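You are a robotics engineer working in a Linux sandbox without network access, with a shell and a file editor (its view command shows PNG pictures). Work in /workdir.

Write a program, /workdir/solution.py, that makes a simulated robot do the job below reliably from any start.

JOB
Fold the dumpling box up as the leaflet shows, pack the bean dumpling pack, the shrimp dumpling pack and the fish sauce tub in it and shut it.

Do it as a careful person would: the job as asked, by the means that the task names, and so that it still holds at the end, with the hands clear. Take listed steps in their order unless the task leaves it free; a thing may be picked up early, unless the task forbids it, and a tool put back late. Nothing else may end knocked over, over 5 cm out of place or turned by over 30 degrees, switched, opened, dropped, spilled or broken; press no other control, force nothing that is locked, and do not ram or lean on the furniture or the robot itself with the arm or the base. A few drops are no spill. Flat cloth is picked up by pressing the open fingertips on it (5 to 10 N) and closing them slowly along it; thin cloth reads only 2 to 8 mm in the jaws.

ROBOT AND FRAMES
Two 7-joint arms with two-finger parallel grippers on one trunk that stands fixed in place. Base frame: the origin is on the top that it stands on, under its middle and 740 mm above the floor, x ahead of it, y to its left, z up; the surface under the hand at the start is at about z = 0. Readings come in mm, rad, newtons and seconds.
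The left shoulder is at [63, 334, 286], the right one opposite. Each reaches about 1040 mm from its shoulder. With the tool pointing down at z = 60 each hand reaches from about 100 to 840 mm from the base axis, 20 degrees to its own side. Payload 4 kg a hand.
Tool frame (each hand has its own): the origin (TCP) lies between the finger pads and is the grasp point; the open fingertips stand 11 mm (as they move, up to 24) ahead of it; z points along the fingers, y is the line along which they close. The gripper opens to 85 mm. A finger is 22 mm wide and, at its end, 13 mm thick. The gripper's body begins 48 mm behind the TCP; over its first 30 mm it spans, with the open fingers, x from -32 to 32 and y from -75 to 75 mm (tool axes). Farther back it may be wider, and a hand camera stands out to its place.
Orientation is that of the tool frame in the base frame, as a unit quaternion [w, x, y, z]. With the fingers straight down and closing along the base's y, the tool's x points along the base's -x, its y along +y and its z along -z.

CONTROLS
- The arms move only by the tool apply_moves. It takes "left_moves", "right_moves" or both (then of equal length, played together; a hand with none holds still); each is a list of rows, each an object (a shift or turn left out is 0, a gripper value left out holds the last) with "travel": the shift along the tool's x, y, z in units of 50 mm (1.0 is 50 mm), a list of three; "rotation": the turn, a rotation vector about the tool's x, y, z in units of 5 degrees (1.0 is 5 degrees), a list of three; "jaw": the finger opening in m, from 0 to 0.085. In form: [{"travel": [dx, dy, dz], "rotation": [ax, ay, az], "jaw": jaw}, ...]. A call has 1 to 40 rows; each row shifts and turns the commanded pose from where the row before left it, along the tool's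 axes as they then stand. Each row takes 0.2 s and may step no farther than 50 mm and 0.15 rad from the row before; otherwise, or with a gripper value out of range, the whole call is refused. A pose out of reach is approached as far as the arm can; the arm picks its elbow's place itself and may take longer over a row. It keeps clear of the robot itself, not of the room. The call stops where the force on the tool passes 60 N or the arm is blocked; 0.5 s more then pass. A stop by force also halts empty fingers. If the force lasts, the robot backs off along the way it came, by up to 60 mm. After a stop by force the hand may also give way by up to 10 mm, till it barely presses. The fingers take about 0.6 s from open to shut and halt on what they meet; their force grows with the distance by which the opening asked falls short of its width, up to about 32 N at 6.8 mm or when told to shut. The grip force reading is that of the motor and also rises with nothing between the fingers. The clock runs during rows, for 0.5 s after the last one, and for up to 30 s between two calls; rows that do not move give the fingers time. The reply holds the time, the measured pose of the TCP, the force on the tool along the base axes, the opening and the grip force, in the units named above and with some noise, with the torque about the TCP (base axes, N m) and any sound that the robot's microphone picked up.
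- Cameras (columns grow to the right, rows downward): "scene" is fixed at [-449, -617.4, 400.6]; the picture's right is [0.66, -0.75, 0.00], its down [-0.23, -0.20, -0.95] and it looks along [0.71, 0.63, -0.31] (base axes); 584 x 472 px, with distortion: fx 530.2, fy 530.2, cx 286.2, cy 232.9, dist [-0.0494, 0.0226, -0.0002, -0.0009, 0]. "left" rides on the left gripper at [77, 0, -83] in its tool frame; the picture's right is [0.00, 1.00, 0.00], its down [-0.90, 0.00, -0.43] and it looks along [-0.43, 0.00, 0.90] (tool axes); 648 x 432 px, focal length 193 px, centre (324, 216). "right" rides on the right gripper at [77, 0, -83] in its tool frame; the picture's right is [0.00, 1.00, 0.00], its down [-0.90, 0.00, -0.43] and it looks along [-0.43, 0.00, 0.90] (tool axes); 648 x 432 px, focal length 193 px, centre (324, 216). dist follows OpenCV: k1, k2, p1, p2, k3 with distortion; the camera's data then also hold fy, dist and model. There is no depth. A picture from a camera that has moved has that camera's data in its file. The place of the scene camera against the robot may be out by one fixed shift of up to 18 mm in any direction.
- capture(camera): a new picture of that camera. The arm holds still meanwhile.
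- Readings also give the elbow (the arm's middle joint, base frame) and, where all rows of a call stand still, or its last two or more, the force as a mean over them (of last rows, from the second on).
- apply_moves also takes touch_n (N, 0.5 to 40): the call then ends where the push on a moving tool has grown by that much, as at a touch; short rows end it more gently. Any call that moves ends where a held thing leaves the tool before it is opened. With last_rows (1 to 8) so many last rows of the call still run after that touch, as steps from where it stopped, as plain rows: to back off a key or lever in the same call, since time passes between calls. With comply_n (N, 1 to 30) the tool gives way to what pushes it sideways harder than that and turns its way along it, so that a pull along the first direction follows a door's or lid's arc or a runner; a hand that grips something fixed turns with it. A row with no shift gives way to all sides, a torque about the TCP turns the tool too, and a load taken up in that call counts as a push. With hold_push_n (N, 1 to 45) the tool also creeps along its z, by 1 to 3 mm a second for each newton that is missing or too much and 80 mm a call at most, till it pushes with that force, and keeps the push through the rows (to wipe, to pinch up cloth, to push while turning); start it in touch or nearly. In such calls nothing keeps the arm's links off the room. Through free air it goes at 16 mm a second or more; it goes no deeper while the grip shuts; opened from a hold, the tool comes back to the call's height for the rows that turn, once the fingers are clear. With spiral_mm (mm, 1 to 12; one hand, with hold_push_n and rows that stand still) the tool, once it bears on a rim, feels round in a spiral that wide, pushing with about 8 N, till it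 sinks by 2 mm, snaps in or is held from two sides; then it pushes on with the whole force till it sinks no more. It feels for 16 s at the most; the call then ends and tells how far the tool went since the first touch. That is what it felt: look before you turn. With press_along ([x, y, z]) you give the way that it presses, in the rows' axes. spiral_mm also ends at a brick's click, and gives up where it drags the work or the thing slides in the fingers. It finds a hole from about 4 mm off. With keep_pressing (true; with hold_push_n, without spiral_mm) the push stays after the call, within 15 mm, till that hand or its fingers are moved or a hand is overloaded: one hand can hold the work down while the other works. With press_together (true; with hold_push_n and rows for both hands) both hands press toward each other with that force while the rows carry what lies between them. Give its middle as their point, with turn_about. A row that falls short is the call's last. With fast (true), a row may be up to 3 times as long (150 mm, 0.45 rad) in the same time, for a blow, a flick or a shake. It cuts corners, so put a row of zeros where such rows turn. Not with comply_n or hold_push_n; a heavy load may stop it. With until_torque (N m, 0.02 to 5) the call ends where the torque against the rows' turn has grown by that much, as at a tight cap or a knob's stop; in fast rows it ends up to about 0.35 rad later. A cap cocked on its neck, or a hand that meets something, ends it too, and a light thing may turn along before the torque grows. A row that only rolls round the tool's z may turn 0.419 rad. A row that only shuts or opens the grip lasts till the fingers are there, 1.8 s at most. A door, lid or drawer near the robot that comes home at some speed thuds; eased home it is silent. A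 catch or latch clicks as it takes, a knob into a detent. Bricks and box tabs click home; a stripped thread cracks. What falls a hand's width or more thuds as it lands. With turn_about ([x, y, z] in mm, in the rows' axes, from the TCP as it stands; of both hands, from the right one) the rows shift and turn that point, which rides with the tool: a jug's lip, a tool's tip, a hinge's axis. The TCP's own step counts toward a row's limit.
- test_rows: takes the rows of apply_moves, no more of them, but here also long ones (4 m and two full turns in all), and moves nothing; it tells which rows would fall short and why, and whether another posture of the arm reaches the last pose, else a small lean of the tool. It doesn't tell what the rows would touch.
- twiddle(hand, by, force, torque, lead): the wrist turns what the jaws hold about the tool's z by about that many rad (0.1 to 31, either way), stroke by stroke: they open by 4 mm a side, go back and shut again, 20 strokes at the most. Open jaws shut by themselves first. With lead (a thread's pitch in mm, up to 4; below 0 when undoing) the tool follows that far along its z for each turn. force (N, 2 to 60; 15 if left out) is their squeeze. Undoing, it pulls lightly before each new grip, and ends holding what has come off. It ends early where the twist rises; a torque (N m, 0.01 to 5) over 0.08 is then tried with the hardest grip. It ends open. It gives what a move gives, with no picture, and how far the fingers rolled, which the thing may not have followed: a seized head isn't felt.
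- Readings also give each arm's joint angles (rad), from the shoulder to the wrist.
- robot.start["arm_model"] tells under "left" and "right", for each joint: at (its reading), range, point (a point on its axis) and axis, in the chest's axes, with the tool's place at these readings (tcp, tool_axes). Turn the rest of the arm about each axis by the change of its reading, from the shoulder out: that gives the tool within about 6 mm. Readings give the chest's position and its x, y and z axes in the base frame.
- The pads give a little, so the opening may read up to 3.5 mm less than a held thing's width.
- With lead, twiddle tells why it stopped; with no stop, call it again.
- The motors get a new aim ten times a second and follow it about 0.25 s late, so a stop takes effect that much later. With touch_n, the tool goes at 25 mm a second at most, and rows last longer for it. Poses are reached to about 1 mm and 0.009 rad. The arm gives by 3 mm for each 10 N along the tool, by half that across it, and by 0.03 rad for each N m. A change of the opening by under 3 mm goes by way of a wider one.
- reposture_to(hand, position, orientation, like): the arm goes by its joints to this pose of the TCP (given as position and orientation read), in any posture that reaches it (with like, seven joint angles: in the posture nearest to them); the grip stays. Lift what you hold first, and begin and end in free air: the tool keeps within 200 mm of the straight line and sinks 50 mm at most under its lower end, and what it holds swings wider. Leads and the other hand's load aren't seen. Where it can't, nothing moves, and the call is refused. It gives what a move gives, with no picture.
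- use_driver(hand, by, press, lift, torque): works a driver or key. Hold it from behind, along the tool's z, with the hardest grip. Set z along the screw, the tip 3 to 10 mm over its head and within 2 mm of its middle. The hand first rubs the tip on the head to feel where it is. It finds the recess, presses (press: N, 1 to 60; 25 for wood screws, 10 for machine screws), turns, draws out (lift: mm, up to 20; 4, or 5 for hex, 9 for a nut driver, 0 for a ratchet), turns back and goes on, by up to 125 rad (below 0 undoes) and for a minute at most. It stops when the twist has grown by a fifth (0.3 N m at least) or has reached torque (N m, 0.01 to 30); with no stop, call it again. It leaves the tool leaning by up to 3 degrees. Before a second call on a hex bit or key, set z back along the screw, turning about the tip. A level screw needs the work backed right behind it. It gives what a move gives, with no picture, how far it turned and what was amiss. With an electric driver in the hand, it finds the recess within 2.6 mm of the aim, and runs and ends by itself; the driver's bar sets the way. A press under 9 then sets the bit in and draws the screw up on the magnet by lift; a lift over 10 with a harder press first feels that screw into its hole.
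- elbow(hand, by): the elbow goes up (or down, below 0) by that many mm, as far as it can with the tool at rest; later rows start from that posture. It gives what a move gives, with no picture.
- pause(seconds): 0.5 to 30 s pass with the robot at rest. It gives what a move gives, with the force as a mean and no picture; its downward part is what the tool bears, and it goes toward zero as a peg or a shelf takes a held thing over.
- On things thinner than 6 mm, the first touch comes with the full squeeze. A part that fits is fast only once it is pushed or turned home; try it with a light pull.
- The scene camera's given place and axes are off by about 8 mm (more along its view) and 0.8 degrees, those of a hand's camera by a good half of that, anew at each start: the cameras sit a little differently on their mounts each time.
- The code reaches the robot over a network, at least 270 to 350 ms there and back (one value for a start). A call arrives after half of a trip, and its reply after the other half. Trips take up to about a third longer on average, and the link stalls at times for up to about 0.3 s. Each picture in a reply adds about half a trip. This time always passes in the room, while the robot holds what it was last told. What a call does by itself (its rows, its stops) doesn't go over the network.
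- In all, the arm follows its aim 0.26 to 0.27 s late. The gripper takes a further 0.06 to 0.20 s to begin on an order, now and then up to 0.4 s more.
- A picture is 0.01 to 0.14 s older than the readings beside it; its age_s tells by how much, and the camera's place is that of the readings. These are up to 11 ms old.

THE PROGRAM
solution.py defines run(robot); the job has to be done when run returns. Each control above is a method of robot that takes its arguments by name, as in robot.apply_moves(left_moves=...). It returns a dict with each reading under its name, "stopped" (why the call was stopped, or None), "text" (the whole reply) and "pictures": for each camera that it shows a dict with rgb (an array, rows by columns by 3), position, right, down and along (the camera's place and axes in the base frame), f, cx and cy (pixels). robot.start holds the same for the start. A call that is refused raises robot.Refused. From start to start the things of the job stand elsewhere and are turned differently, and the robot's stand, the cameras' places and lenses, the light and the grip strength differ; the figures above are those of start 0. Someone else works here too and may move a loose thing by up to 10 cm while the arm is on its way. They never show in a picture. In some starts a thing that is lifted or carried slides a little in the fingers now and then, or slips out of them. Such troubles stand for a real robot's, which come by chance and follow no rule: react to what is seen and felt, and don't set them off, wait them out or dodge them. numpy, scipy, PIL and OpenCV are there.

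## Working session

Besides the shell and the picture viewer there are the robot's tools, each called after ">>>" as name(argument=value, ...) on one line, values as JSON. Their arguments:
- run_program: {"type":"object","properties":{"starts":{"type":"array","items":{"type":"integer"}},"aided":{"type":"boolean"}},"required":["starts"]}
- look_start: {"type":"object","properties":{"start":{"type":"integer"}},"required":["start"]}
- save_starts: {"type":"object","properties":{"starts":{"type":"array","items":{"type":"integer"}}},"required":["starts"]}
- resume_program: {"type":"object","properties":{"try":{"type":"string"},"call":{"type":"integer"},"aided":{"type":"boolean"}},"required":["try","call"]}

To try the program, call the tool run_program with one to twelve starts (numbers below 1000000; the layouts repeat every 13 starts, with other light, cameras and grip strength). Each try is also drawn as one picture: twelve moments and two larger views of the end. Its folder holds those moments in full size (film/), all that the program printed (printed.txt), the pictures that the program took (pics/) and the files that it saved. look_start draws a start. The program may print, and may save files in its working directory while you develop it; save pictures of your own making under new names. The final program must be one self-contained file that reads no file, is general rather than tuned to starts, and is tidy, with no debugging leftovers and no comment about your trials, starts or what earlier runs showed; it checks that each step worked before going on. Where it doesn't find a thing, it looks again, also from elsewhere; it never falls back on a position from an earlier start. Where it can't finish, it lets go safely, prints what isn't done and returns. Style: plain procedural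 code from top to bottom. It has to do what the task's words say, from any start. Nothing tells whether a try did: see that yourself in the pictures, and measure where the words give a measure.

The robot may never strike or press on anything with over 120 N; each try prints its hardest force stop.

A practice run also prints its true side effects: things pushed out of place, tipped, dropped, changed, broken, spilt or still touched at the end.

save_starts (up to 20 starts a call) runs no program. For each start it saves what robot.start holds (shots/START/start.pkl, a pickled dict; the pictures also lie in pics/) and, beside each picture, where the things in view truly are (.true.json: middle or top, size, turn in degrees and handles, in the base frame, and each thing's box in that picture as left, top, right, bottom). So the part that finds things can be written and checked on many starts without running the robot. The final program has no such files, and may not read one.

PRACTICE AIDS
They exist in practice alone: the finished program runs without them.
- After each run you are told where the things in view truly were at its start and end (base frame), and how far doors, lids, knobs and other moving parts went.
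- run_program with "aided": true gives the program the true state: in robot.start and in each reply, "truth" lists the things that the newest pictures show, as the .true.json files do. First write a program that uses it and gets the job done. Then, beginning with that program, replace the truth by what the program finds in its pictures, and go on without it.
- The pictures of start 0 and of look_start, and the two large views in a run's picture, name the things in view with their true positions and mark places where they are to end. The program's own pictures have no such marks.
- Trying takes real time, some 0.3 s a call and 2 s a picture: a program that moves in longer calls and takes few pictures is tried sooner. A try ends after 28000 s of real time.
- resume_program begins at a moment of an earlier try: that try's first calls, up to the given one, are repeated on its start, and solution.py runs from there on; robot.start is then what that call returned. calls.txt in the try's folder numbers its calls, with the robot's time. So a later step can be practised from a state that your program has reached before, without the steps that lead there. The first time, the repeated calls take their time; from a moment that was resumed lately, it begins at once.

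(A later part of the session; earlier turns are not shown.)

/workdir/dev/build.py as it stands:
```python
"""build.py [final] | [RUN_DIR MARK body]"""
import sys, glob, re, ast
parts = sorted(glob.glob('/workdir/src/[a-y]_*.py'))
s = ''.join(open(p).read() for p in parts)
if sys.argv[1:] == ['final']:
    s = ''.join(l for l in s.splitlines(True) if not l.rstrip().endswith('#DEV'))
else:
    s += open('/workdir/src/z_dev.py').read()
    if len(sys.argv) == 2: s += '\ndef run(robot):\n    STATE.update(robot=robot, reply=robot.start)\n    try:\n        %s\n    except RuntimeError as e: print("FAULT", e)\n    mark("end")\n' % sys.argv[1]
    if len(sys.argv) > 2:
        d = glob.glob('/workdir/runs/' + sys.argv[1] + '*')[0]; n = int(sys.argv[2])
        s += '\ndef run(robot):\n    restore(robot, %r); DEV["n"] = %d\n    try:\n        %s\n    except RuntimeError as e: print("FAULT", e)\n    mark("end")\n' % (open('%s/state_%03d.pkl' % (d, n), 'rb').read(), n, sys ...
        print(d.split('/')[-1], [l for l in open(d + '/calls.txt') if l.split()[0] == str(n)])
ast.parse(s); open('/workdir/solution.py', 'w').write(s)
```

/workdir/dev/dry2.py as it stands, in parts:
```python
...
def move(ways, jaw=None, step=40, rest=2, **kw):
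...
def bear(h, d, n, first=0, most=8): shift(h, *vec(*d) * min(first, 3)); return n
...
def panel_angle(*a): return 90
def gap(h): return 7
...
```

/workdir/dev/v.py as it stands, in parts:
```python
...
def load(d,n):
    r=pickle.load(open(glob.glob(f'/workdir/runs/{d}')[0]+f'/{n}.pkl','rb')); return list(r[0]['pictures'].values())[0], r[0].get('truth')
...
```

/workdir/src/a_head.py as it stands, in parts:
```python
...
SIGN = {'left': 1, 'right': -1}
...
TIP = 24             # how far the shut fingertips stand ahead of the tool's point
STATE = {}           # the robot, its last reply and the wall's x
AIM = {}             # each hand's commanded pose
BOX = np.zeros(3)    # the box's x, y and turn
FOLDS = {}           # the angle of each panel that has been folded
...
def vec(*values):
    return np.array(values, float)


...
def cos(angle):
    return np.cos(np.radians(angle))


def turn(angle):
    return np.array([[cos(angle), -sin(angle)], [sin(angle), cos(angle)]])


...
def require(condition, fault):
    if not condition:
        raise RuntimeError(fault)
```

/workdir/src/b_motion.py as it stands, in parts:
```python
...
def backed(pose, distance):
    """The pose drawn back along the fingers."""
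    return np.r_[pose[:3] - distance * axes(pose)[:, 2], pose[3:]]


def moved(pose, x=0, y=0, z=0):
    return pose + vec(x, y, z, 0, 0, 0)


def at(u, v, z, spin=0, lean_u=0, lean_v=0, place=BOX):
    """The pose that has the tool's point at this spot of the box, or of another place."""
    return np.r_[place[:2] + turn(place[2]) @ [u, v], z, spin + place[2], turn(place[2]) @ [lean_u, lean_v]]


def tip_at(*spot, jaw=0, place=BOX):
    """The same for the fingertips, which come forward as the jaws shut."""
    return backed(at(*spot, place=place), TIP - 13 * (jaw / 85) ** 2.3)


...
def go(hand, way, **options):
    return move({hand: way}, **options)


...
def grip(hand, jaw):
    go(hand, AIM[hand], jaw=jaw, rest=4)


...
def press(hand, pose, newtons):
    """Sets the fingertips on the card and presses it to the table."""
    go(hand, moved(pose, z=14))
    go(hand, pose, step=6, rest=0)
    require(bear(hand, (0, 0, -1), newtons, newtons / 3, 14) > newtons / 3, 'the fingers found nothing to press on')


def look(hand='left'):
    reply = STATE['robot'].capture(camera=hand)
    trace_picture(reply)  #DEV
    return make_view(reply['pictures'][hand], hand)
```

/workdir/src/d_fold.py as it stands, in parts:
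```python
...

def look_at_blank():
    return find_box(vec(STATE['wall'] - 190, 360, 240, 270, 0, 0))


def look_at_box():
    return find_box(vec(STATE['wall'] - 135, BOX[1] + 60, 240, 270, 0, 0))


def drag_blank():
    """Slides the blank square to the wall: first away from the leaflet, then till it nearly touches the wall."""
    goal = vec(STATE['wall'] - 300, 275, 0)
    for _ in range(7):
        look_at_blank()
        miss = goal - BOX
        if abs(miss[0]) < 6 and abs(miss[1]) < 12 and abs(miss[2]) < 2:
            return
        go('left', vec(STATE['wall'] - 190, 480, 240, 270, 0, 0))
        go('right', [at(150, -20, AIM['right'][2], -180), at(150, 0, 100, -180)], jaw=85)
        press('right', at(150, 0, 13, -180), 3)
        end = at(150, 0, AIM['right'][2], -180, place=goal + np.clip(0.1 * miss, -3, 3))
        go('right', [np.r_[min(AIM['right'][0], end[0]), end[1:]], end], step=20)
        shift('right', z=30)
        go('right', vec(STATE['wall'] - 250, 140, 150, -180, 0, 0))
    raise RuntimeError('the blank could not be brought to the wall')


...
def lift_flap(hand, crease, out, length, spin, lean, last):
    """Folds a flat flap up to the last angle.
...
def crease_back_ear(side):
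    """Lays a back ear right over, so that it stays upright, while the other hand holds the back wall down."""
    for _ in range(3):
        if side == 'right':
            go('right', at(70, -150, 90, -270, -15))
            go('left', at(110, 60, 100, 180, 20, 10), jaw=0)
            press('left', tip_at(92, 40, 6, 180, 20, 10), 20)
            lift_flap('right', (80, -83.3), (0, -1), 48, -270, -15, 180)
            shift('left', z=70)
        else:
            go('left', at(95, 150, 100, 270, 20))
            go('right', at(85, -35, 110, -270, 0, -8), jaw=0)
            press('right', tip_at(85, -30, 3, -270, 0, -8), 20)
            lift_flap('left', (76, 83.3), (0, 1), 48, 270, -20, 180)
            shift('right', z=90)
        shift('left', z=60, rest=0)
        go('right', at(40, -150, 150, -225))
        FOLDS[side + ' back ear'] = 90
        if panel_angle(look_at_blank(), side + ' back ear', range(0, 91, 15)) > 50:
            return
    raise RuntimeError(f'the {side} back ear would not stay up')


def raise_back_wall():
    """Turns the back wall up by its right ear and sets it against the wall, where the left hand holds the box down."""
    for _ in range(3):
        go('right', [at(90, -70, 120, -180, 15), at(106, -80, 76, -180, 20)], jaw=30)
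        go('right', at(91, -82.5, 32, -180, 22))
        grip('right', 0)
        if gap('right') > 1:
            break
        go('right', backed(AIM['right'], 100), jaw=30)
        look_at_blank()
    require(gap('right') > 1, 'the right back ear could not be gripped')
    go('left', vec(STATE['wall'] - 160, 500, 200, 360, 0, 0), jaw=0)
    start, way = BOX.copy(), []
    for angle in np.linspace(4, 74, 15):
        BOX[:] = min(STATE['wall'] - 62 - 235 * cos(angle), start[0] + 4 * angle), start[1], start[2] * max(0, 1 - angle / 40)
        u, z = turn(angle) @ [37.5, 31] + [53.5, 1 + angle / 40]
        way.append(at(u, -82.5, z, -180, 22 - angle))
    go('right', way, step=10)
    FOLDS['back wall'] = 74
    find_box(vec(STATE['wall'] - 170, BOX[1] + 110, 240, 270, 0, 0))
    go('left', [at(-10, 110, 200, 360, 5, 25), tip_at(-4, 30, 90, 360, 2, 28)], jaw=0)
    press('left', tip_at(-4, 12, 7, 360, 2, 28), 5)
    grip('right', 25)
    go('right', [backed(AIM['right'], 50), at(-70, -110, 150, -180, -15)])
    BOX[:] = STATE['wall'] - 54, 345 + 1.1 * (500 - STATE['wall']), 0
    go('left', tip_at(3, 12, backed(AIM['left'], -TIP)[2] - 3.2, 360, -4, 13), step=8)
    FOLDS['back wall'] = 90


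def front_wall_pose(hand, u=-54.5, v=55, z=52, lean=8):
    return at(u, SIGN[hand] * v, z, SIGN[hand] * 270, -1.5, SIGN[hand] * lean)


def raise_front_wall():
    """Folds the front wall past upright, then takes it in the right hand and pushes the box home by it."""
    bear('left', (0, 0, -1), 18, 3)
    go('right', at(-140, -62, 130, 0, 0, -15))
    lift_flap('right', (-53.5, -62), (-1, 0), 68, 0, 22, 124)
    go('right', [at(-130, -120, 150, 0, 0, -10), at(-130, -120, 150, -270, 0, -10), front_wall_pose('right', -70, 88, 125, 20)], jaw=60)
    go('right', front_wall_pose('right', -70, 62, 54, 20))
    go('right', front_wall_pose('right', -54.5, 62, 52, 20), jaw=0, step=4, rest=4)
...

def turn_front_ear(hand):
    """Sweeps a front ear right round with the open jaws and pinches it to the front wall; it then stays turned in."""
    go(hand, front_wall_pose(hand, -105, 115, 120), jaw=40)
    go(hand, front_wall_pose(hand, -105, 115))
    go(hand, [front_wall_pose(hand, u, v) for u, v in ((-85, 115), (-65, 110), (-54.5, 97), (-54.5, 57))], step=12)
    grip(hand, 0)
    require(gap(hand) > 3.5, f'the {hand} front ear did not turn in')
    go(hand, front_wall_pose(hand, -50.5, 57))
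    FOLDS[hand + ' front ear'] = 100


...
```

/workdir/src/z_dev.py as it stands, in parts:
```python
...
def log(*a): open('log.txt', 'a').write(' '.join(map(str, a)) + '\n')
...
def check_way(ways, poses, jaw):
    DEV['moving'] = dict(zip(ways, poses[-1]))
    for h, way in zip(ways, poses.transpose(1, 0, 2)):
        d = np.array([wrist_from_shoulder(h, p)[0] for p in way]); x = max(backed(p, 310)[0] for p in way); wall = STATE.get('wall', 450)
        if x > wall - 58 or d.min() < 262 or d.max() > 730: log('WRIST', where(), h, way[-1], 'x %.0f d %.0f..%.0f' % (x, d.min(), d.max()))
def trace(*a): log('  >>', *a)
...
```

```bash
cd /workdir; grep -l -i 'drag' runs/0[0-3]*/printed.txt; for f in $(grep -l -i 'drag' runs/0[0-3]*/printed.txt | head -5); do echo $f; grep -i 'drag' $f | cut -c1-200 | head -8; grep -n -i -A7 'def drag' $(dirname $f)/solution.py | cut -c1-200 | head -12; done; grep -A70 'MARK.*drag' runs/043_start2/log.txt | grep -B1 'drag_blank  B.*r \[.* 1[23]\.' | cut -c1-170 | head -20
```

```text
runs/020_start4/printed.txt
runs/021_start4/printed.txt
runs/022_start0/printed.txt
runs/025_start0/printed.txt
runs/020_start4/printed.txt
drag t26  ([144.0, 156.0, 1.0], 16.0, 0) | r [ 172.7 -144.8   12.7] e[ 0.9 -0.3  1.2] F[-1.2  0.5  3.4] g85.5 q[-2.4  1.6 -0.5] 
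drag t36  ([181.0, 139.0, 1.0], 6.0, 0) | r [122.9 -47.3  12.8] e[ 0.3 -0.3  1.4] F[-0.7  1.1  3. ] g85.5 q[-2.4  1.6 -0.5] 
drag t46  ([183.0, 138.0, 1.0], 6.0, 0) | r [93.9 -1.9 12.7] e[-0.3  1.2  1.3] F[-1.2  0.4  4. ] g85.5 q[-2.4  1.6 -0.5] 
drag t55  ([185.0, 137.0, 1.0], 4.0, 0) | r [92.2 -3.3 12.7] e[ 0.1 -0.3  1.3] F[-0.4  0.8  3.9] g85.5 q[-2.4  1.6 -0.5] 
108:def drag(goal):
109-    go('left', A(370, 380, 200, 180, 0, 0), jaw=0)
110-    go('right', A(220, -60, 200, -90, 0, 0), jaw=85); snap('right')
111-    for i in range(4):
112-        true_box(); e = goal - BOX
113-        if np.hypot(*e[:2]) < 4 and abs(e[2]) < 1.5: break
114-        go('right', [at(90, 0, 70, -180)], settle=1); go('right', at(90, 0, 22, -180), settle=2)
115-        go('right', at(90, 0, 0, -180), step=2, touch_n=2); shift('right', z=-1.5, settle=2); show('on', 'right')
runs/021_start4/printed.txt
drag t31  ([160.0, 171.0, 1.0], 12.0, 0) | r [ 182.2 -163.5   12.2] e[-0.5  0.9  1.8] F[-1.5  0.7  5.9] g86.1 q[-0.4  1.6 -1.5] 
drag t41  ([186.0, 138.0, 1.0], 6.0, 0) | r [108.9 -57.5  12.7] e[-0.2 -0.5  2.2] F[-0.3  0.   2.9] g85.4 q[-0.4  1.6 -1.5] 
drag t51  ([185.0, 137.0, 1.0], 5.0, 0) | r [89.7 -2.7 12.7] e[0.7 0.4 1.1] F[1.  0.7 2.6] g85.4 q[-0.4  1.6 -1.4] 
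drag t60  ([185.0, 136.0, 1.0], 5.0, 0) | r [90.5  0.3 12.7] e[0.2 0.5 1.4] F[ 0.1 -0.1  3. ] g85.4 q[-0.4  1.6 -1.4] 
128:def drag(goal):
129-    go('right', A(220, 60, 200, -180, 0, 0), jaw=85); snap('right'); snap('scene')
130-    for i in range(4):
131-        true_box(); e = goal - BOX
132-        if np.hypot(*e[:2]) < 6 and abs(e[2]) < 2: break
133-        go('right', at(90, 0, 30, -180), settle=2); sync('right')
134-        go('right', at(90, 0, 13, -180), step=6, settle=0); bear('right', A(0, 0, -1), 3, 1)
135-        go('right', at(90, 0, AIM['right'][2], -180, box=goal + 0.15 * e), step=25, settle=2); show('drag', 'right')
runs/022_start0/printed.txt
drag t33  ([182.0, 144.0, 1.0], 2.0, 0) | r [111.1 -19.3  12.8] e[2.  0.4 0.3] F[-0.1  0.1  2.7] g85.2 q[-0.3  1.6 -1.3] 
drag t42  ([184.0, 138.0, 1.0], 4.0, 0) | r [90.2 -4.7 12.9] e[-2.7 -0.8  2.5] F[-0.7  0.6  2.9] g85.2 q[-0.3  1.6 -1.3] 
128:def drag(goal):
129-    go('right', A(220, 60, 200, -180, 0, 0), jaw=85); snap('right'); snap('scene')
130-    for i in range(4):
131-        true_box(); e = goal - BOX
132-        if np.hypot(*e[:2]) < 6 and abs(e[2]) < 2: break
133-        go('right', at(90, 0, 30, -180), settle=2); sync('right')
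134-        go('right', at(90, 0, 13, -180), step=6, settle=0); bear('right', A(0, 0, -1), 3, 1)
135-        go('right', at(90, 0, AIM['right'][2], -180, box=goal + 0.15 * e), step=25, settle=2); show('drag', 'right')
runs/025_start0/printed.txt
drag t32  ([183.0, 142.0, 1.0], 2.0, 0) | r [109.8 -19.6  12.7] e[0.7 0.1 1.3] F[-0.5  0.9  2.9] g85.6 q[-0.3  1.6 -1.3] 
drag t40  ([185.0, 141.0, 1.0], 3.0, 0) | r [92.1 -1.5 12.8] e[0.2 0.1 0.8] F[0.3 0.8 2.3] g85.6 q[-0.3  1.6 -1.3] 
drag t47  ([185.0, 140.0, 1.0], 3.0, 0) | r [89.5 -1.6 12.7] e[-0.1 -0.6  0.7] F[-0.3  0.8  2.4] g85.6 q[-0.3  1.6 -1.3] 
drag t56  ([185.0, 140.0, 1.0], 3.0, 0) | r [88.8 -0.4 12.7] e[-0.9  0.5  1.2] F[-0.1 -0.1  4.4] g85.6 q[-0.3  1.6 -1.3] 
134:def drag(goal):
135-    go('right', A(220, 60, 200, -180, 0, 0), jaw=85); snap('right'); snap('scene')
136-    for i in range(4):
137-        true_box(); e = goal - BOX
138-        if np.hypot(*e[:2]) < 6 and abs(e[2]) < 2: break
139-        go('right', at(90, 0, 30, -180), settle=2); sync('right')
140-        go('right', at(90, 0, 13, -180), step=6, settle=0); bear('right', A(0, 0, -1), 3, 1)
141-        go('right', at(90, 0, AIM['right'][2], -180, box=goal + 0.15 * e), step=25, settle=2); show('drag', 'right')
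#26 t77 drag_blank/press/bear  B[ 70. 164.   1.] y-19 t0 | r [150.3   0.5  12.8] e[0.4 0.4 1.8] F[0.1 0.2 2.4] g85.1 
#27 t81 drag_blank  B[104. 212.   1.] y-10 t0 | r [180.6 189.1  12.7] e[-1.8  2.4  1.7] F[0.1 0.1 1.5] g85.1 
--
#37 t100 drag_blank/press/bear  B[104. 212.   1.] y-10 t0 | r [150.8  -1.2  12.8] e[ 0.5 -1.3  1.3] F[-0.3 -0.5  2.9] g85.1 
#38 t103 drag_blank  B[106. 227.   1.] y-7 t0 | r [186.3 103.7  12.8] e[ 2.3 -0.1  1.3] F[-0.1  0.6  0.7] g85.1 
--
#47 t119 drag_blank/press/bear  B[107. 228.   1.] y-7 t0 | r [150.3   0.1  12.7] e[0.3 0.  0.7] F[ 0.  -0.8  2.3] g85.1 
#48 t122 drag_blank  B[140. 253.   1.] y-3 t0 | r [189.6  77.   12.6] e[0.9 0.3 0.6] F[-1.2 -0.4  4.6] g85.1 
--
#69 t162 drag_blank/press/bear  B[140. 261.   1.] y-1 t0 | r [148.7  -1.1  12.7] e[-1.  -0.5  1.1] F[ 0.5 -0.5  2.7] g85.1 
#70 t164 drag_blank  B[146. 268.   1.] y0 t0 | r [159.5  17.7  12.6] e[-1.2 -1.6  1. ] F[-1.5 -0.2  3.3] g85.1 
```

```bash
cd /workdir; python3 - <<'P'
s=open('src/d_fold.py').read()
s=s.replace("press('right', at(150, 0, 13, -180), 3)","press('right', at(150, 0, 13, -180), 14)")
s=s.replace("        if panel_angle(look_at_blank(), side + ' back ear', range(0, 91, 15)) > 50:","        look_at_blank()\n        if panel_angle(look(side), side + ' back ear', range(0, 91, 15)) > 50:")
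a=s.index("def raise_back_wall"); b=s.index("def turn_front_ear")
s=s[:a]+'''def raise_back_wall():
    """Turns the back wall up by its right ear and sets it against the wall, where the left hand holds the box down."""
    for _ in range(3):
        go('right', [at(90, -70, 120, -180, 15), at(106, -80, 76, -180, 24)], jaw=30)
        go('right', at(91, -82.5, 33, -180, 27))
        grip('right', 0)
        if gap('right') > 1:
            break
        go('right', backed(AIM['right'], 100), jaw=30)
        look_at_blank()
    require(gap('right') > 1, 'the right back ear could not be gripped')
    go('left', vec(STATE['wall'] - 160, 500, 240, 270, 0, 0))
    start, way = BOX.copy(), []
    for angle in np.linspace(5, 90, 18):
        x = min(STATE['wall'] - 64 + angle / 10 - 235 * cos(angle), start[0] + 4 * angle)
        BOX[:] = x, start[1], start[2] * max(0, 1 - angle / 40)
        u, z = turn(angle) @ [37.5, 32] + [53.5, 1 + angle / 60]
        way.append(at(u, -82.5, z, -180, 27 - angle))
    go('right', way, step=10)
    FOLDS['back wall'] = 90
    look_at_box()
    go('left', [at(-70, 110, 200, 360, 0, 15), tip_at(-12, 30, 90, 360, 0, 26)], jaw=0)
    press('left', tip_at(-12, 12, 7, 360, 0, 26), 6)
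    grip('right', 25)
    go('right', [backed(AIM['right'], 60), at(-90, -110, 150, -180, -15)])
    floor = backed(AIM['left'], -TIP)[2] - 2.5
    go('left', [tip_at(-12, 12, floor, 360, -4, 13), tip_at(5, 12, floor, 360, -4, 13)], step=8)
    BOX[0] = STATE['wall'] - 54


def front_wall_pose(hand, u=-54.5, v=55, z=52, lean=8):
    return at(u, SIGN[hand] * v, z, SIGN[hand] * 270, -1.5, SIGN[hand] * lean)


def raise_front_wall():
    """Folds the front wall past upright. By it the right hand takes the box to where both arms reach it well."""
    bear('left', (0, 0, -1), 18, 3)
    go('right', at(-140, -62, 130, 0, 0, -15))
    lift_flap('right', (-53.5, -62), (-1, 0), 68, 0, 22, 124)
    go('right', [at(-120, -110, 150, 0, 0, -10), at(-120, -110, 150, -270, 0, -10), front_wall_pose('right', -70, 88, 125, 20)], jaw=60)
    go('right', front_wall_pose('right', -70, 62, 54, 20))
    go('right', front_wall_pose('right', -54.5, 62, 52, 20), jaw=0, step=4, rest=4)
    require(gap('right') > 1, 'the front wall did not come up')
    bear('left', (0, 0, -1), 3, -4)
    leftward = 345 + 1.1 * (500 - STATE['wall']) - BOX[1]
    move({hand: moved(AIM[hand], y=leftward) for hand in SIGN}, step=12)
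    BOX[1] += leftward
    bear('right', (1, 0, 0), 7, 3, 16)
    go('left', backed(AIM['left'], 130))
    FOLDS['front wall'] = 90
    look_at_box()


'''+s[b:]
open('src/d_fold.py','w').write(s)
P
for w in 500 450; do echo $w; python3 dev/dry2.py $w "BOX[:]=WALL-300,275,0; look_at_blank(); AIM['right']=vec(WALL-250,140,150,-180,0,0);  raise_back_wall(); raise_front_wall(); fold_front_ears()"; done; python3 dev/build.py; sed -n 148,152p src/d_fold.py
```

```text
500
['raise_back_wall:158'] {'r-wall': 7}
['raise_back_wall:162'] {'hands': 9}
['raise_back_wall:163'] {'hands': 7, 'r-wall': 8}
['raise_back_wall:164'] {'hands': 7}
['raise_front_wall:179'] {'r-leaf': 1}
['raise_front_wall:180'] {'r-leaf': 1}
['raise_front_wall:181'] {'r-leaf': 4}
450
['raise_back_wall:158'] {'r-wall': 7}
['raise_back_wall:162'] {'hands': 9}
['raise_back_wall:163'] {'hands': 7, 'r-wall': 8}
['raise_back_wall:164'] {'hands': 7}
        go('right', backed(AIM['right'], 100), jaw=30)
        look_at_blank()
    require(gap('right') > 1, 'the right back ear could not be gripped')
    go('left', vec(STATE['wall'] - 160, 500, 240, 270, 0, 0))
    start, way = BOX.copy(), []
```

```bash
cd /workdir; python3 - <<'P'
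s=open('src/d_fold.py').read()
s=s.replace("BOX[:] = x, start[1], start[2] * max(0, 1 - angle / 40)","BOX[:] = x, np.interp(angle, [5, 50], [start[1], 305]), np.interp(angle, [0, 40], [start[2], 0])")
open('src/d_fold.py','w').write(s)
P
for w in 500 450; do echo $w; python3 dev/dry2.py $w "BOX[:]=WALL-300,275,0; look_at_blank(); AIM['right']=vec(WALL-250,140,150,-180,0,0);  raise_back_wall(); raise_front_wall(); fold_front_ears()"; done; python3 dev/build.py
cat > dev/lg.sh <<'E'
#!/bin/bash
# dev/lg.sh RUN from to : log lines between call numbers, compact
awk -v a=$2 -v b=$3 '/^#/{n=substr($1,2)+0} n>=a && n<=b' /workdir/runs/$1*/log.txt | sed -E 's/\. /  /g; s/\.\]/]/g; s/ +/ /g; s/\[ /[/g; s/ \]/]/g; s/ t[0-9]+ [a-z_/]*\/([a-z_]+\/?[a-z_]*) / \1 /' | cut -c1-${4:-190}
E
chmod +x dev/lg.sh
```

```text
500
['raise_back_wall:158'] {'r-wall': 7}
['raise_back_wall:162'] {'hands': 9}
['raise_back_wall:163'] {'hands': 7, 'r-wall': 8}
['raise_back_wall:164'] {'hands': 7}
450
['raise_back_wall:158'] {'r-wall': 7}
['raise_back_wall:162'] {'hands': 9}
['raise_back_wall:163'] {'hands': 7, 'r-wall': 8}
['raise_back_wall:164'] {'hands': 7}
```

>>> run_program(starts=[2,11], aided=true)

```text
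start 2: the program ran to its end; ended at 272 s after 117 calls; force stops 0; side effects: order box right back ear is still touched; picture: runs/044_start2/film.png
truly, at the start (base frame, mm): dumpling box middle [70.0, 164.0, 1.0], turned -109.0 degrees; bean dumpling pack middle [114.0, -64.0, 9.0], turned -71.0 degrees; dumpling box inside top [74.0, 163.0, 2.0], turned -109.0 degrees; shrimp dumpling pack middle [121.0, -166.0, 9.0], turned -157.0 degrees; fish sauce tub middle [9.0, -230.0, 9.0], turned -99.0 degrees; leaflet middle [343.0, -206.0, 133.0], turned -90.0 degrees; dumpling box left lid wing middle [268.0, 206.0, 1.0], turned to 0.0 degrees (shut 90.0, open 0.0); dumpling box tuck flap middle [314.0, 82.0, 1.0], turned to -0.0 degrees (shut 90.0, open 0.0); dumpling box lid middle [235.0, 109.0, 1.0], turned to -0.0 degrees (shut 90.0, open 0.0); dumpling box left back ear middle [186.0, 238.0, 1.0], turned to 0.0 degrees (shut 90.0, open 0.0); dumpling box back wall middle [153.0, 136.0, 1.0], turned to -0.0 degrees (shut 90.0, open 0.0); dumpling box right lid wing middle [203.0, 11.0, 1.0], turned to 0.0 degrees (shut 90.0, open 0.0); dumpling box left outer wall middle [108.0, 278.0, 1.0], turned to -0.0 degrees (shut 90.0, open 0.0); dumpling box left wall top middle [120.0, 312.0, 1.0], turned to 0.0 degrees (shut 90.0, open 0.0); dumpling box left inner wall middle [131.0, 346.0, 1.0], turned to 0.0 degrees (shut 90.0, open 0.0); dumpling box right back ear middle [117.0, 35.0, 1.0], turned to 0.0 degrees (shut 90.0, open 0.0)
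truly, at the end (base frame, mm): dumpling box middle [393.0, 308.0, 1.0], turned -90.0 degrees; bean dumpling pack middle [114.0, -64.0, 9.0], turned -71.0 degrees; dumpling box inside top [397.0, 308.0, 2.0], turned -90.0 degrees; shrimp dumpling pack middle [121.0, -166.0, 9.0], turned -157.0 degrees; fish sauce tub middle [9.0, -230.0, 9.0], turned -99.0 degrees; dumpling box right back ear middle [423.0, 224.0, 34.0], turned to 89.6 degrees (shut 90.0, open 0.0); dumpling box right outer wall middle [392.0, 188.0, 1.0], turned to 0.1 degrees (shut 90.0, open 0.0); dumpling box back wall middle [447.0, 307.0, 36.0], turned to 89.5 degrees (shut 90.0, open 0.0); dumpling box left back ear middle [424.0, 390.0, 34.0], turned to 92.5 degrees (shut 90.0, open 0.0); dumpling box right wall top middle [392.0, 151.0, 1.0], turned to -0.0 degrees (shut 90.0, open 0.0); dumpling box right lid wing middle [446.0, 204.0, 122.0], turned to 0.4 degrees (shut 90.0, open 0.0); dumpling box front wall middle [306.0, 308.0, 1.0], turned to 0.8 degrees (shut 90.0, open 0.0); dumpling box lid middle [447.0, 307.0, 122.0], turned to 0.2 degrees (shut 90.0, open 0.0); dumpling box left outer wall middle [394.0, 428.0, 2.0], turned to -0.0 degrees (shut 90.0, open 0.0); dumpling box right front ear middle [307.0, 201.0, 1.0], turned to 0.1 degrees (shut 90.0, open 0.0); dumpling box right inner wall middle [392.0, 115.0, 1.0], turned to -0.0 degrees (shut 90.0, open 0.0)
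truly, parts that move: dumpling box left lid wing turns from 90 (shut) to 0 (open) degrees: 0 at the start, 0 to 0.3 on the way, 0.3 at the end; dumpling box tuck flap turns from 90 (shut) to 0 (open) degrees: -0 at the start, -0 to 0.5 on the way, 0.4 at the end; dumpling box lid turns from 90 (shut) to 0 (open) degrees: -0 at the start, -0 to 0.2 on the way, 0.2 at the end; dumpling box left back ear turns from 90 (shut) to 0 (open) degrees: 0 at the start, 0 to 172 on the way, 92.5 at the end; dumpling box back wall turns from 90 (shut) to 0 (open) degrees: -0 at the start, -0 to 89.7 on the way, 89.5 at the end; dumpling box right lid wing turns from 90 (shut) to 0 (open) degrees: 0 at the start, 0 to 0.5 on the way, 0.4 at the end; dumpling box left outer wall turns from 90 (shut) to 0 (open) degrees: -0 at the start, -0 to -0 on the way, -0 at the end; dumpling box left wall top turns from 90 (shut) to 0 (open) degrees: 0 at the start, 0 to 0 on the way, -0 at the end
Not done: raise_back_wall an arm could not go its way

start 11: the program ran to its end; ended at 220 s after 101 calls; force stops 0; side effects: none; picture: runs/044_start11/film.png
truly, at the start (base frame, mm): dumpling box middle [188.0, 205.0, 1.0], turned -79.0 degrees; bean dumpling pack middle [66.0, -217.0, 9.0], turned 157.0 degrees; dumpling box inside top [192.0, 206.0, 2.0], turned -79.0 degrees; shrimp dumpling pack middle [113.0, -58.0, 9.0], turned 48.0 degrees; fish sauce tub middle [206.0, -122.0, 9.0], turned 9.0 degrees; leaflet middle [394.0, -143.0, 133.0], turned -91.0 degrees; dumpling box right inner wall middle [225.0, 16.0, 1.0], turned to 0.0 degrees (shut 90.0, open 0.0); dumpling box right back ear middle [293.0, 116.0, 1.0], turned to 0.0 degrees (shut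 90.0, open 0.0); dumpling box right lid wing middle [379.0, 137.0, 1.0], turned to 0.0 degrees (shut 90.0, open 0.0); dumpling box right wall top middle [218.0, 51.0, 1.0], turned to 0.0 degrees (shut 90.0, open 0.0); dumpling box right outer wall middle [211.0, 87.0, 1.0], turned to -0.0 degrees (shut 90.0, open 0.0); dumpling box tuck flap middle [441.0, 253.0, 1.0], turned to -0.0 degrees (shut 90.0, open 0.0); dumpling box left lid wing middle [340.0, 339.0, 1.0], turned to 0.0 degrees (shut 90.0, open 0.0); dumpling box lid middle [359.0, 238.0, 1.0], turned to -0.0 degrees (shut 90.0, open 0.0); dumpling box left back ear middle [252.0, 326.0, 1.0], turned to 0.0 degrees (shut 90.0, open 0.0); dumpling box back wall middle [274.0, 221.0, 1.0], turned to -0.0 degrees (shut 90.0, open 0.0)
truly, at the end (base frame, mm): dumpling box middle [197.0, 264.0, 1.0], turned -86.0 degrees; bean dumpling pack middle [66.0, -217.0, 9.0], turned 157.0 degrees; dumpling box inside top [201.0, 265.0, 2.0], turned -86.0 degrees; shrimp dumpling pack middle [113.0, -58.0, 9.0], turned 48.0 degrees; fish sauce tub middle [206.0, -122.0, 9.0], turned 9.0 degrees; dumpling box right outer wall middle [206.0, 145.0, 1.0], turned to 0.0 degrees (shut 90.0, open 0.0); dumpling box right back ear middle [291.0, 164.0, 1.0], turned to 0.4 degrees (shut 90.0, open 0.0); dumpling box right wall top middle [209.0, 108.0, 1.0], turned to 0.0 degrees (shut 90.0, open 0.0); dumpling box right inner wall middle [211.0, 73.0, 1.0], turned to 0.0 degrees (shut 90.0, open 0.0); dumpling box right front ear middle [120.0, 151.0, 1.0], turned to 0.0 degrees (shut 90.0, open 0.0); dumpling box right lid wing middle [379.0, 174.0, 1.0], turned to 0.3 degrees (shut 90.0, open 0.0); dumpling box back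 wall middle [285.0, 271.0, 1.0], turned to -0.0 degrees (shut 90.0, open 0.0); dumpling box front wall middle [111.0, 258.0, 1.0], turned to 0.0 degrees (shut 90.0, open 0.0); dumpling box lid middle [371.0, 277.0, 1.0], turned to 0.0 degrees (shut 90.0, open 0.0); dumpling box left back ear middle [275.0, 377.0, 1.0], turned to 0.4 degrees (shut 90.0, open 0.0); dumpling box left lid wing middle [364.0, 380.0, 1.0], turned to 0.4 degrees (shut 90.0, open 0.0)
truly, parts that move: dumpling box right inner wall turns from 90 (shut) to 0 (open) degrees: 0 at the start, 0 to 0 on the way, 0 at the end; dumpling box right back ear turns from 90 (shut) to 0 (open) degrees: 0 at the start, 0 to 0.4 on the way, 0.4 at the end; dumpling box right lid wing turns from 90 (shut) to 0 (open) degrees: 0 at the start, 0 to 0.4 on the way, 0.3 at the end; dumpling box right wall top turns from 90 (shut) to 0 (open) degrees: 0 at the start, 0 to 0 on the way, 0 at the end; dumpling box right outer wall turns from 90 (shut) to 0 (open) degrees: -0 at the start, -0 to -0 on the way, 0 at the end; dumpling box tuck flap turns from 90 (shut) to 0 (open) degrees: -0 at the start, -0 to 0.6 on the way, 0.5 at the end; dumpling box left lid wing turns from 90 (shut) to 0 (open) degrees: 0 at the start, 0 to 0.4 on the way, 0.4 at the end; dumpling box lid turns from 90 (shut) to 0 (open) degrees: -0 at the start, -0 to 0.1 on the way, 0 at the end
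Not done: drag_blank the blank could not be brought to the wall
```

```bash
cd /workdir; dev/lg.sh 044_start11 24 40 | grep -v 'find_box\|PIC'; grep '>> box' runs/044_start11/log.txt | tr '\n' ' '; echo; grep '>>' runs/044_start2/log.txt | tr '\n' ' '; echo; dev/lg.sh 044_start2 112 120 330
```

```text
#24 press B[188 205 1] y11 t0 | r [149.6 -0.2 12.9] e[-0.3 -0.3 -0.1] F[0 -0.2 2.3] g85.2 
#25 bear B[188 205 1] y11 t0 | r [149.7 -0.1 12.7] e[-0.3 -0.2 4.4] F[-1.7 -1.5 7.8] g85.6 
#26 bear B[189 205 1] y11 t0 | r [149.9 0.7 12.4] e[-0.2 0.6 6.1] F[-2.1 -3.5 11] g85.6 
#27 t80 drag_blank B[195 250 1] y7 t0 | r [170.4 41.3 12.5] e[-2.3 2.9 6.2] F[-3.7 -1 9.7] g85.6 
#28 t81 drag_blank B[195 249 1] y7 t0 | r [171.1 40.2 35.4] e[-1.4 1.9 -0.9] F[0.1 0.2 0.2] g85.5 
#29 t84 drag_blank B[195 249 1] y7 t0 | r [45.5 -77.7 148.7] e[-1.2 -2.6 -1.3] F[-0.3 -0.6 0.3] g85.5 
 >> box [195.9 249.8 6.8]
#32 t89 drag_blank B[195 249 1] y7 t0 | l [137.7 213.5 241.4] e[-2.9 -1.9 1.4] F[0.2 0.1 -0] g85.2 
#33 t91 drag_blank B[195 249 1] y7 t0 | r [149 -2.2 101.2] e[-0.8 -2.3 1.2] F[-0.1 0 -0.4] g85.5 
#34 press B[195 249 1] y7 t0 | r [148.8 -0.7 27] e[-1.2 -0.9 0] F[0.1 -0.1 -0.9] g85.5 
#35 press B[195 250 1] y7 t0 | r [150.4 1.7 12.7] e[0.1 1.7 -0.3] F[-0.3 -0.7 1.4] g85.5 
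#36 bear B[195 250 1] y7 t0 | r [150.5 2.2 12.4] e[0.2 2.2 4.1] F[-1.4 -2.5 7.4] g85.6 
#37 bear B[195 250 1] y7 t0 | r [150.7 2.9 12.3] e[0.3 2.9 6.2] F[-1.8 -3.3 10.2] g85.6 
#38 bear B[195 250 1] y7 t0 | r [150.7 2.7 12.3] e[0.3 2.7 7.4] F[-0.9 -1.1 11] g85.6 
#39 t102 drag_blank B[196 262 1] y5 t0 | r [156.3 10.5 12.2] e[-0.9 3 7.3] F[-3.5 -2.8 13.2] g86.3 
#40 t104 drag_blank B[196 261 1] y5 t0 | r [155.8 8.6 33.2] e[-1.2 1.1 -1.7] F[-0.3 -0.2 0.4] g85.4 
  >> box [189.7 205.   11. ]   >> box [195.9 249.8   6.8]   >> box [197.3 261.6   4.7]   >> box [197.2 262.6   4.7]   >> box [198.  263.5   4.7]   >> box [198.1 264.1   4.6]   >> box [197.9 263.9   4.4] 
  >> blank [ 70.1 164.3 -18.7] 0.9028268551236749 [-0.8  1.5  3.  -0.1 -0.2  0.4]   >> wall 450.0996881617556   >> box [ 69.5 164.8 -18.7]   >> box [139.9 261.8  -4.1]   >> box [149.3 278.3  -0.6]   >> box [149.8 278.9  -0.7]   >> angle right back ear 75 [-1588. -1364. -1028.  -551.   -12.     0.     0.]   >> box [150.8 280.6  -0.9]   >> angle left back ear 90 [-1141. -1064.  -909.  -640.  -337.   -18.     0.]   >> box [393.1 307.4  -0.6] 
#112 t254 raise_back_wall lbe=92 rbe=90 B[151 282 1] y-1 t0 | l [134.4 221.8 243.2] e[-1.4 0.2 3.2] F[0.1 0.4 0.2] g84.9 
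#113 t262 raise_back_wall bw=90 lbe=92 rbe=90 B[393 307 1] y0 t0 | r [19.6 -81.6 41.7] e[-1.9 0.9 1.7] F[0 0.2 0.6] g2.3 
#114 find_box bw=90 lbe=92 rbe=90 B[393 307 1] y0 t0 | l [-80 59.8 239.1] e[0 -0.2 -0.9] F[-0.1 -0.9 -0] g84.9 
#115 PIC raise_back_wall/look_at_box/find_box
 >> box [393.1 307.4 -0.6]
#116 t270 raise_back_wall bw=90 lbe=92 rbe=90 B[393 307 1] y0 t0 | l [-10.4 38.7 109] e[1.6 -1.9 -2.6] F[0.6 -0.6 -0.4] g0.1 ['the left wrist leant on something, up to 20 N']
#117 press bw=90 lbe=92 rbe=90 B[393 308 1] y0 t0 | l [-13.9 25.1 57.9] e[-1.9 2.6 15.3] F[-0.1 -0.6 -0.1] g0.1 ['the left wrist leant on something, up to 36 N', 'stopped in row 3 (left hand): the arm was blocked; the commanded pose is now the measured one']
MARK 117 end
```

```bash
cd /workdir; cat > dev/pv.py <<'E'
import sys,pickle,glob,cv2,numpy as np
ims=[]
for a in sys.argv[1:]:
    d,n=a.split(':'); d=glob.glob('/workdir/runs/'+d+'*')[0]
    if n[0]=='f': im=cv2.imread(sorted(glob.glob(d+'/film/*'))[int(n[1:])])
    else: im=list(pickle.load(open('%s/p%03d.pkl'%(d,int(n)),'rb'))[0]['pictures'].values())[0]['rgb'][...,::-1].copy()
    ims.append(cv2.resize(im,(648,432)))
c=min(2,len(ims))
while len(ims)%c: ims.append(ims[0]*0)
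cv2.imwrite('/workdir/tmp/a.png',np.vstack([np.hstack(ims[i:i+c]) for i in range(0,len(ims),c)]))
E
ls runs/044_start11 runs/044_start11/film | tr '\n' ' '; python3 dev/pv.py 044_start11:31 044_start11:6 044_start2:115 044_start2:20
```

```text
runs/044_start11: calls.txt film film.png log.txt p006.pkl p008.pkl p010.pkl p015.pkl p017.pkl p020.pkl p031.pkl p043.pkl p055.pkl p067.pkl p079.pkl p091.pkl pics printed.txt solution.py state_000.pkl state_004.pkl state_010.pkl state_013.pkl state_018.pkl state_101.pkl  runs/044_start11/film: 00_0s.png 01_21s.png 02_45s.png 03_59s.png 04_78s.png 05_92s.png 06_114s.png 07_129s.png 08_154s.png 09_172s.png 10_205s.png 11_220s.png 
```

View /workdir/tmp/a.png

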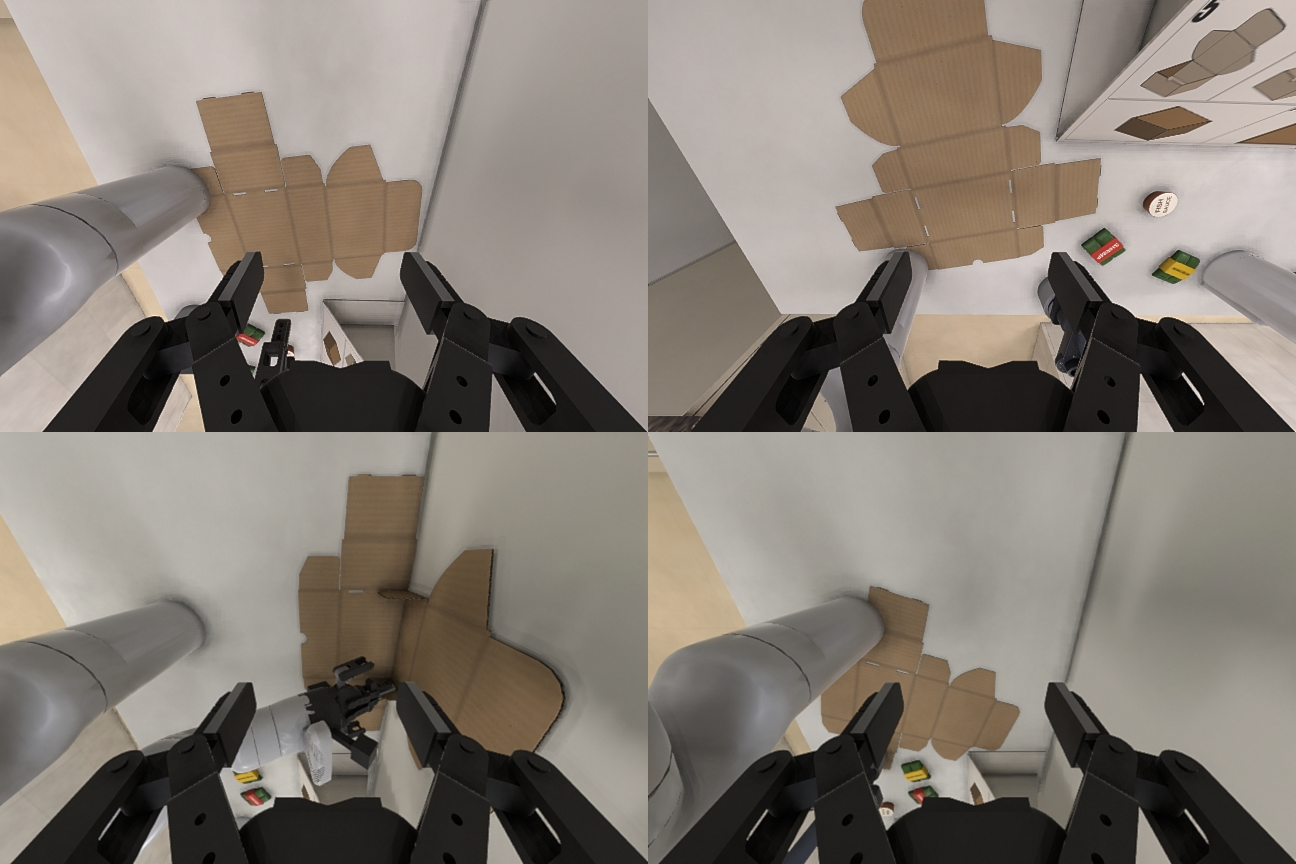

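```bash
cd /workdir; python3 - <<'P'
s=open('src/d_fold.py').read()
s=s.replace("""    goal = vec(STATE['wall'] - 300, 275, 0)
    for _ in range(7):
        look_at_blank()
        miss = goal - BOX
        if abs(miss[0]) < 6 and abs(miss[1]) < 12 and abs(miss[2]) < 2:
            return
""","""    goal = vec(STATE['wall'] - 152, 275)
    for attempt in range(7):
        look_at_blank()
        miss = goal - at(150, 0, 0)[:2]
        if abs(miss[0]) < 5 + attempt and abs(miss[1]) < 12 and abs(BOX[2]) < 2 + attempt:
            return
""")
s=s.replace("""        end = at(150, 0, AIM['right'][2], -180, place=goal + np.clip(0.1 * miss, -3, 3))
""","""        end = np.r_[goal + np.clip(0.15 * miss, -3, 3), AIM['right'][2], -180 - np.clip(BOX[2], -8, 8), 0, 0]
""")
s=s.replace("tip_at(-12, 30, 90, 360, 0, 26)","tip_at(-10, 30, 90, 360, -5, 26)").replace("tip_at(-12, 12, 7, 360, 0, 26)","tip_at(-10, 12, 7, 360, -5, 26)")
s=s.replace("[tip_at(-12, 12, floor, 360, -4, 13), tip_at(5, 12, floor, 360, -4, 13)]","[tip_at(-10, 12, floor, 360, -7, 13), tip_at(10, 12, floor, 360, -7, 13)]")
open('src/d_fold.py','w').write(s)
s=open('src/z_dev.py').read()
s=s.replace("x > wall - 58","x > wall - 80")
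open('src/z_dev.py','w').write(s)
P
for w in 450; do echo $w; python3 dev/dry2.py $w "NEXT += [(70,164,-19),(150,275,0)]; drag_blank(); raise_back_wall(); raise_front_wall(); fold_front_ears()"; done; python3 dev/build.py
```

```text
450
['raise_back_wall:158'] {'r-wall': 7}
['raise_back_wall:162'] {'hands': 7}
['raise_back_wall:162'] {'hands': 7}
['raise_back_wall:163'] {'hands': 4, 'r-wall': 8}
['raise_back_wall:164'] {'hands': 4}
```

>>> run_program(starts=[2,11], aided=true)

```text
start 2: the program ran to its end; ended at 273 s after 114 calls; force stops 0; side effects: order box is still touched; picture: runs/045_start2/film.png
truly, at the start (base frame, mm): dumpling box middle [70.0, 164.0, 1.0], turned -109.0 degrees; bean dumpling pack middle [114.0, -64.0, 9.0], turned -71.0 degrees; dumpling box inside top [74.0, 163.0, 2.0], turned -109.0 degrees; shrimp dumpling pack middle [121.0, -166.0, 9.0], turned -157.0 degrees; fish sauce tub middle [9.0, -230.0, 9.0], turned -99.0 degrees; leaflet middle [343.0, -206.0, 133.0], turned -90.0 degrees; dumpling box left lid wing middle [268.0, 206.0, 1.0], turned to 0.0 degrees (shut 90.0, open 0.0); dumpling box tuck flap middle [314.0, 82.0, 1.0], turned to -0.0 degrees (shut 90.0, open 0.0); dumpling box lid middle [235.0, 109.0, 1.0], turned to -0.0 degrees (shut 90.0, open 0.0); dumpling box left back ear middle [186.0, 238.0, 1.0], turned to 0.0 degrees (shut 90.0, open 0.0); dumpling box back wall middle [153.0, 136.0, 1.0], turned to -0.0 degrees (shut 90.0, open 0.0); dumpling box right lid wing middle [203.0, 11.0, 1.0], turned to 0.0 degrees (shut 90.0, open 0.0); dumpling box left outer wall middle [108.0, 278.0, 1.0], turned to -0.0 degrees (shut 90.0, open 0.0); dumpling box left wall top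 middle [120.0, 312.0, 1.0], turned to 0.0 degrees (shut 90.0, open 0.0); dumpling box left inner wall middle [131.0, 346.0, 1.0], turned to 0.0 degrees (shut 90.0, open 0.0); dumpling box right back ear middle [117.0, 35.0, 1.0], turned to 0.0 degrees (shut 90.0, open 0.0)
truly, at the end (base frame, mm): dumpling box middle [395.0, 306.0, 1.0], turned -90.0 degrees; bean dumpling pack middle [114.0, -64.0, 9.0], turned -71.0 degrees; dumpling box inside top [399.0, 306.0, 2.0], turned -90.0 degrees; shrimp dumpling pack middle [121.0, -166.0, 9.0], turned -157.0 degrees; fish sauce tub middle [9.0, -230.0, 9.0], turned -99.0 degrees; dumpling box right back ear middle [425.0, 223.0, 33.0], turned to 90.0 degrees (shut 90.0, open 0.0); dumpling box back wall middle [449.0, 306.0, 35.0], turned to 89.7 degrees (shut 90.0, open 0.0); dumpling box left back ear middle [425.0, 388.0, 33.0], turned to 92.8 degrees (shut 90.0, open 0.0); dumpling box right outer wall middle [395.0, 186.0, 1.0], turned to 0.0 degrees (shut 90.0, open 0.0); dumpling box front wall middle [308.0, 306.0, 1.0], turned to 0.0 degrees (shut 90.0, open 0.0); dumpling box right front ear middle [309.0, 199.0, 1.0], turned to 0.1 degrees (shut 90.0, open 0.0); dumpling box left outer wall middle [395.0, 426.0, 1.0], turned to 0.0 degrees (shut 90.0, open 0.0); dumpling box right wall top middle [395.0, 150.0, 1.0], turned to 0.0 degrees (shut 90.0, open 0.0); dumpling box right lid wing middle [448.0, 203.0, 122.0], turned to 0.4 degrees (shut 90.0, open 0.0); dumpling box left front ear middle [309.0, 413.0, 1.0], turned to 0.1 degrees (shut 90.0, open 0.0); dumpling box lid middle [449.0, 306.0, 121.0], turned to 0.6 degrees (shut 90.0, open 0.0)
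truly, parts that move: dumpling box left lid wing turns from 90 (shut) to 0 (open) degrees: 0 at the start, 0 to 0.3 on the way, 0.2 at the end; dumpling box tuck flap turns from 90 (shut) to 0 (open) degrees: -0 at the start, -0 to 0.6 on the way, 0.5 at the end; dumpling box lid turns from 90 (shut) to 0 (open) degrees: -0 at the start, -0.1 to 0.6 on the way, 0.6 at the end; dumpling box left back ear turns from 90 (shut) to 0 (open) degrees: 0 at the start, 0 to 172 on the way, 92.8 at the end; dumpling box back wall turns from 90 (shut) to 0 (open) degrees: -0 at the start, -0.1 to 90.3 on the way, 89.7 at the end; dumpling box right lid wing turns from 90 (shut) to 0 (open) degrees: 0 at the start, 0 to 0.5 on the way, 0.4 at the end; dumpling box left outer wall turns from 90 (shut) to 0 (open) degrees: -0 at the start, -0 to -0 on the way, 0 at the end; dumpling box left wall top turns from 90 (shut) to 0 (open) degrees: 0 at the start, 0 to 0 on the way, -0 at the end
Not done: raise_back_wall an arm could not go its way

start 11: the program ran to its end; ended at 517 s after 219 calls; force stops 0; side effects: none; picture: runs/045_start11/film.png
truly, at the start (base frame, mm): dumpling box middle [188.0, 205.0, 1.0], turned -79.0 degrees; bean dumpling pack middle [66.0, -217.0, 9.0], turned 157.0 degrees; dumpling box inside top [192.0, 206.0, 2.0], turned -79.0 degrees; shrimp dumpling pack middle [113.0, -58.0, 9.0], turned 48.0 degrees; fish sauce tub middle [206.0, -122.0, 9.0], turned 9.0 degrees; leaflet middle [394.0, -143.0, 133.0], turned -91.0 degrees; dumpling box right inner wall middle [225.0, 16.0, 1.0], turned to 0.0 degrees (shut 90.0, open 0.0); dumpling box right back ear middle [293.0, 116.0, 1.0], turned to 0.0 degrees (shut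 90.0, open 0.0); dumpling box right lid wing middle [379.0, 137.0, 1.0], turned to 0.0 degrees (shut 90.0, open 0.0); dumpling box right wall top middle [218.0, 51.0, 1.0], turned to 0.0 degrees (shut 90.0, open 0.0); dumpling box right outer wall middle [211.0, 87.0, 1.0], turned to -0.0 degrees (shut 90.0, open 0.0); dumpling box tuck flap middle [441.0, 253.0, 1.0], turned to -0.0 degrees (shut 90.0, open 0.0); dumpling box left lid wing middle [340.0, 339.0, 1.0], turned to 0.0 degrees (shut 90.0, open 0.0); dumpling box lid middle [359.0, 238.0, 1.0], turned to -0.0 degrees (shut 90.0, open 0.0); dumpling box left back ear middle [252.0, 326.0, 1.0], turned to 0.0 degrees (shut 90.0, open 0.0); dumpling box back wall middle [274.0, 221.0, 1.0], turned to -0.0 degrees (shut 90.0, open 0.0)
truly, at the end (base frame, mm): dumpling box middle [446.0, 346.0, 1.0], turned -90.0 degrees; bean dumpling pack middle [66.0, -217.0, 9.0], turned 157.0 degrees; dumpling box inside top [450.0, 346.0, 2.0], turned -90.0 degrees; shrimp dumpling pack middle [113.0, -58.0, 9.0], turned 48.0 degrees; fish sauce tub middle [206.0, -122.0, 9.0], turned 9.0 degrees; dumpling box right wall top middle [445.0, 262.0, 69.0], turned to 87.6 degrees (shut 90.0, open 0.0); dumpling box right inner wall middle [445.0, 265.0, 36.0], turned to 91.8 degrees (shut 90.0, open 0.0); dumpling box right outer wall middle [445.0, 260.0, 35.0], turned to 89.6 degrees (shut 90.0, open 0.0); dumpling box front wall middle [391.0, 346.0, 35.0], turned to 89.0 degrees (shut 90.0, open 0.0); dumpling box right lid wing middle [498.0, 242.0, 122.0], turned to 0.3 degrees (shut 90.0, open 0.0); dumpling box lid middle [498.0, 346.0, 121.0], turned to 0.8 degrees (shut 90.0, open 0.0); dumpling box tuck flap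 middle [497.0, 346.0, 205.0], turned to 0.4 degrees (shut 90.0, open 0.0); dumpling box back wall middle [499.0, 346.0, 35.0], turned to 90.1 degrees (shut 90.0, open 0.0); dumpling box left wall top middle [446.0, 429.0, 69.0], turned to 88.1 degrees (shut 90.0, open 0.0); dumpling box left front ear middle [415.0, 429.0, 34.0], turned to 89.5 degrees (shut 90.0, open 0.0); dumpling box left lid wing middle [498.0, 449.0, 122.0], turned to 0.1 degrees (shut 90.0, open 0.0)
truly, parts that move: dumpling box right inner wall turns from 90 (shut) to 0 (open) degrees: 0 at the start, 0 to 108.8 on the way, 91.8 at the end; dumpling box right back ear turns from 90 (shut) to 0 (open) degrees: 0 at the start, 0 to 172 on the way, 89.5 at the end; dumpling box right lid wing turns from 90 (shut) to 0 (open) degrees: 0 at the start, 0 to 0.5 on the way, 0.3 at the end; dumpling box right wall top turns from 90 (shut) to 0 (open) degrees: 0 at the start, 0 to 88.1 on the way, 87.6 at the end; dumpling box right outer wall turns from 90 (shut) to 0 (open) degrees: -0 at the start, -0 to 90.3 on the way, 89.6 at the end; dumpling box tuck flap turns from 90 (shut) to 0 (open) degrees: -0 at the start, -0 to 0.6 on the way, 0.4 at the end; dumpling box left lid wing turns from 90 (shut) to 0 (open) degrees: 0 at the start, 0 to 0.7 on the way, 0.1 at the end; dumpling box lid turns from 90 (shut) to 0 (open) degrees: -0 at the start, -0.1 to 1.2 on the way, 0.8 at the end
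```

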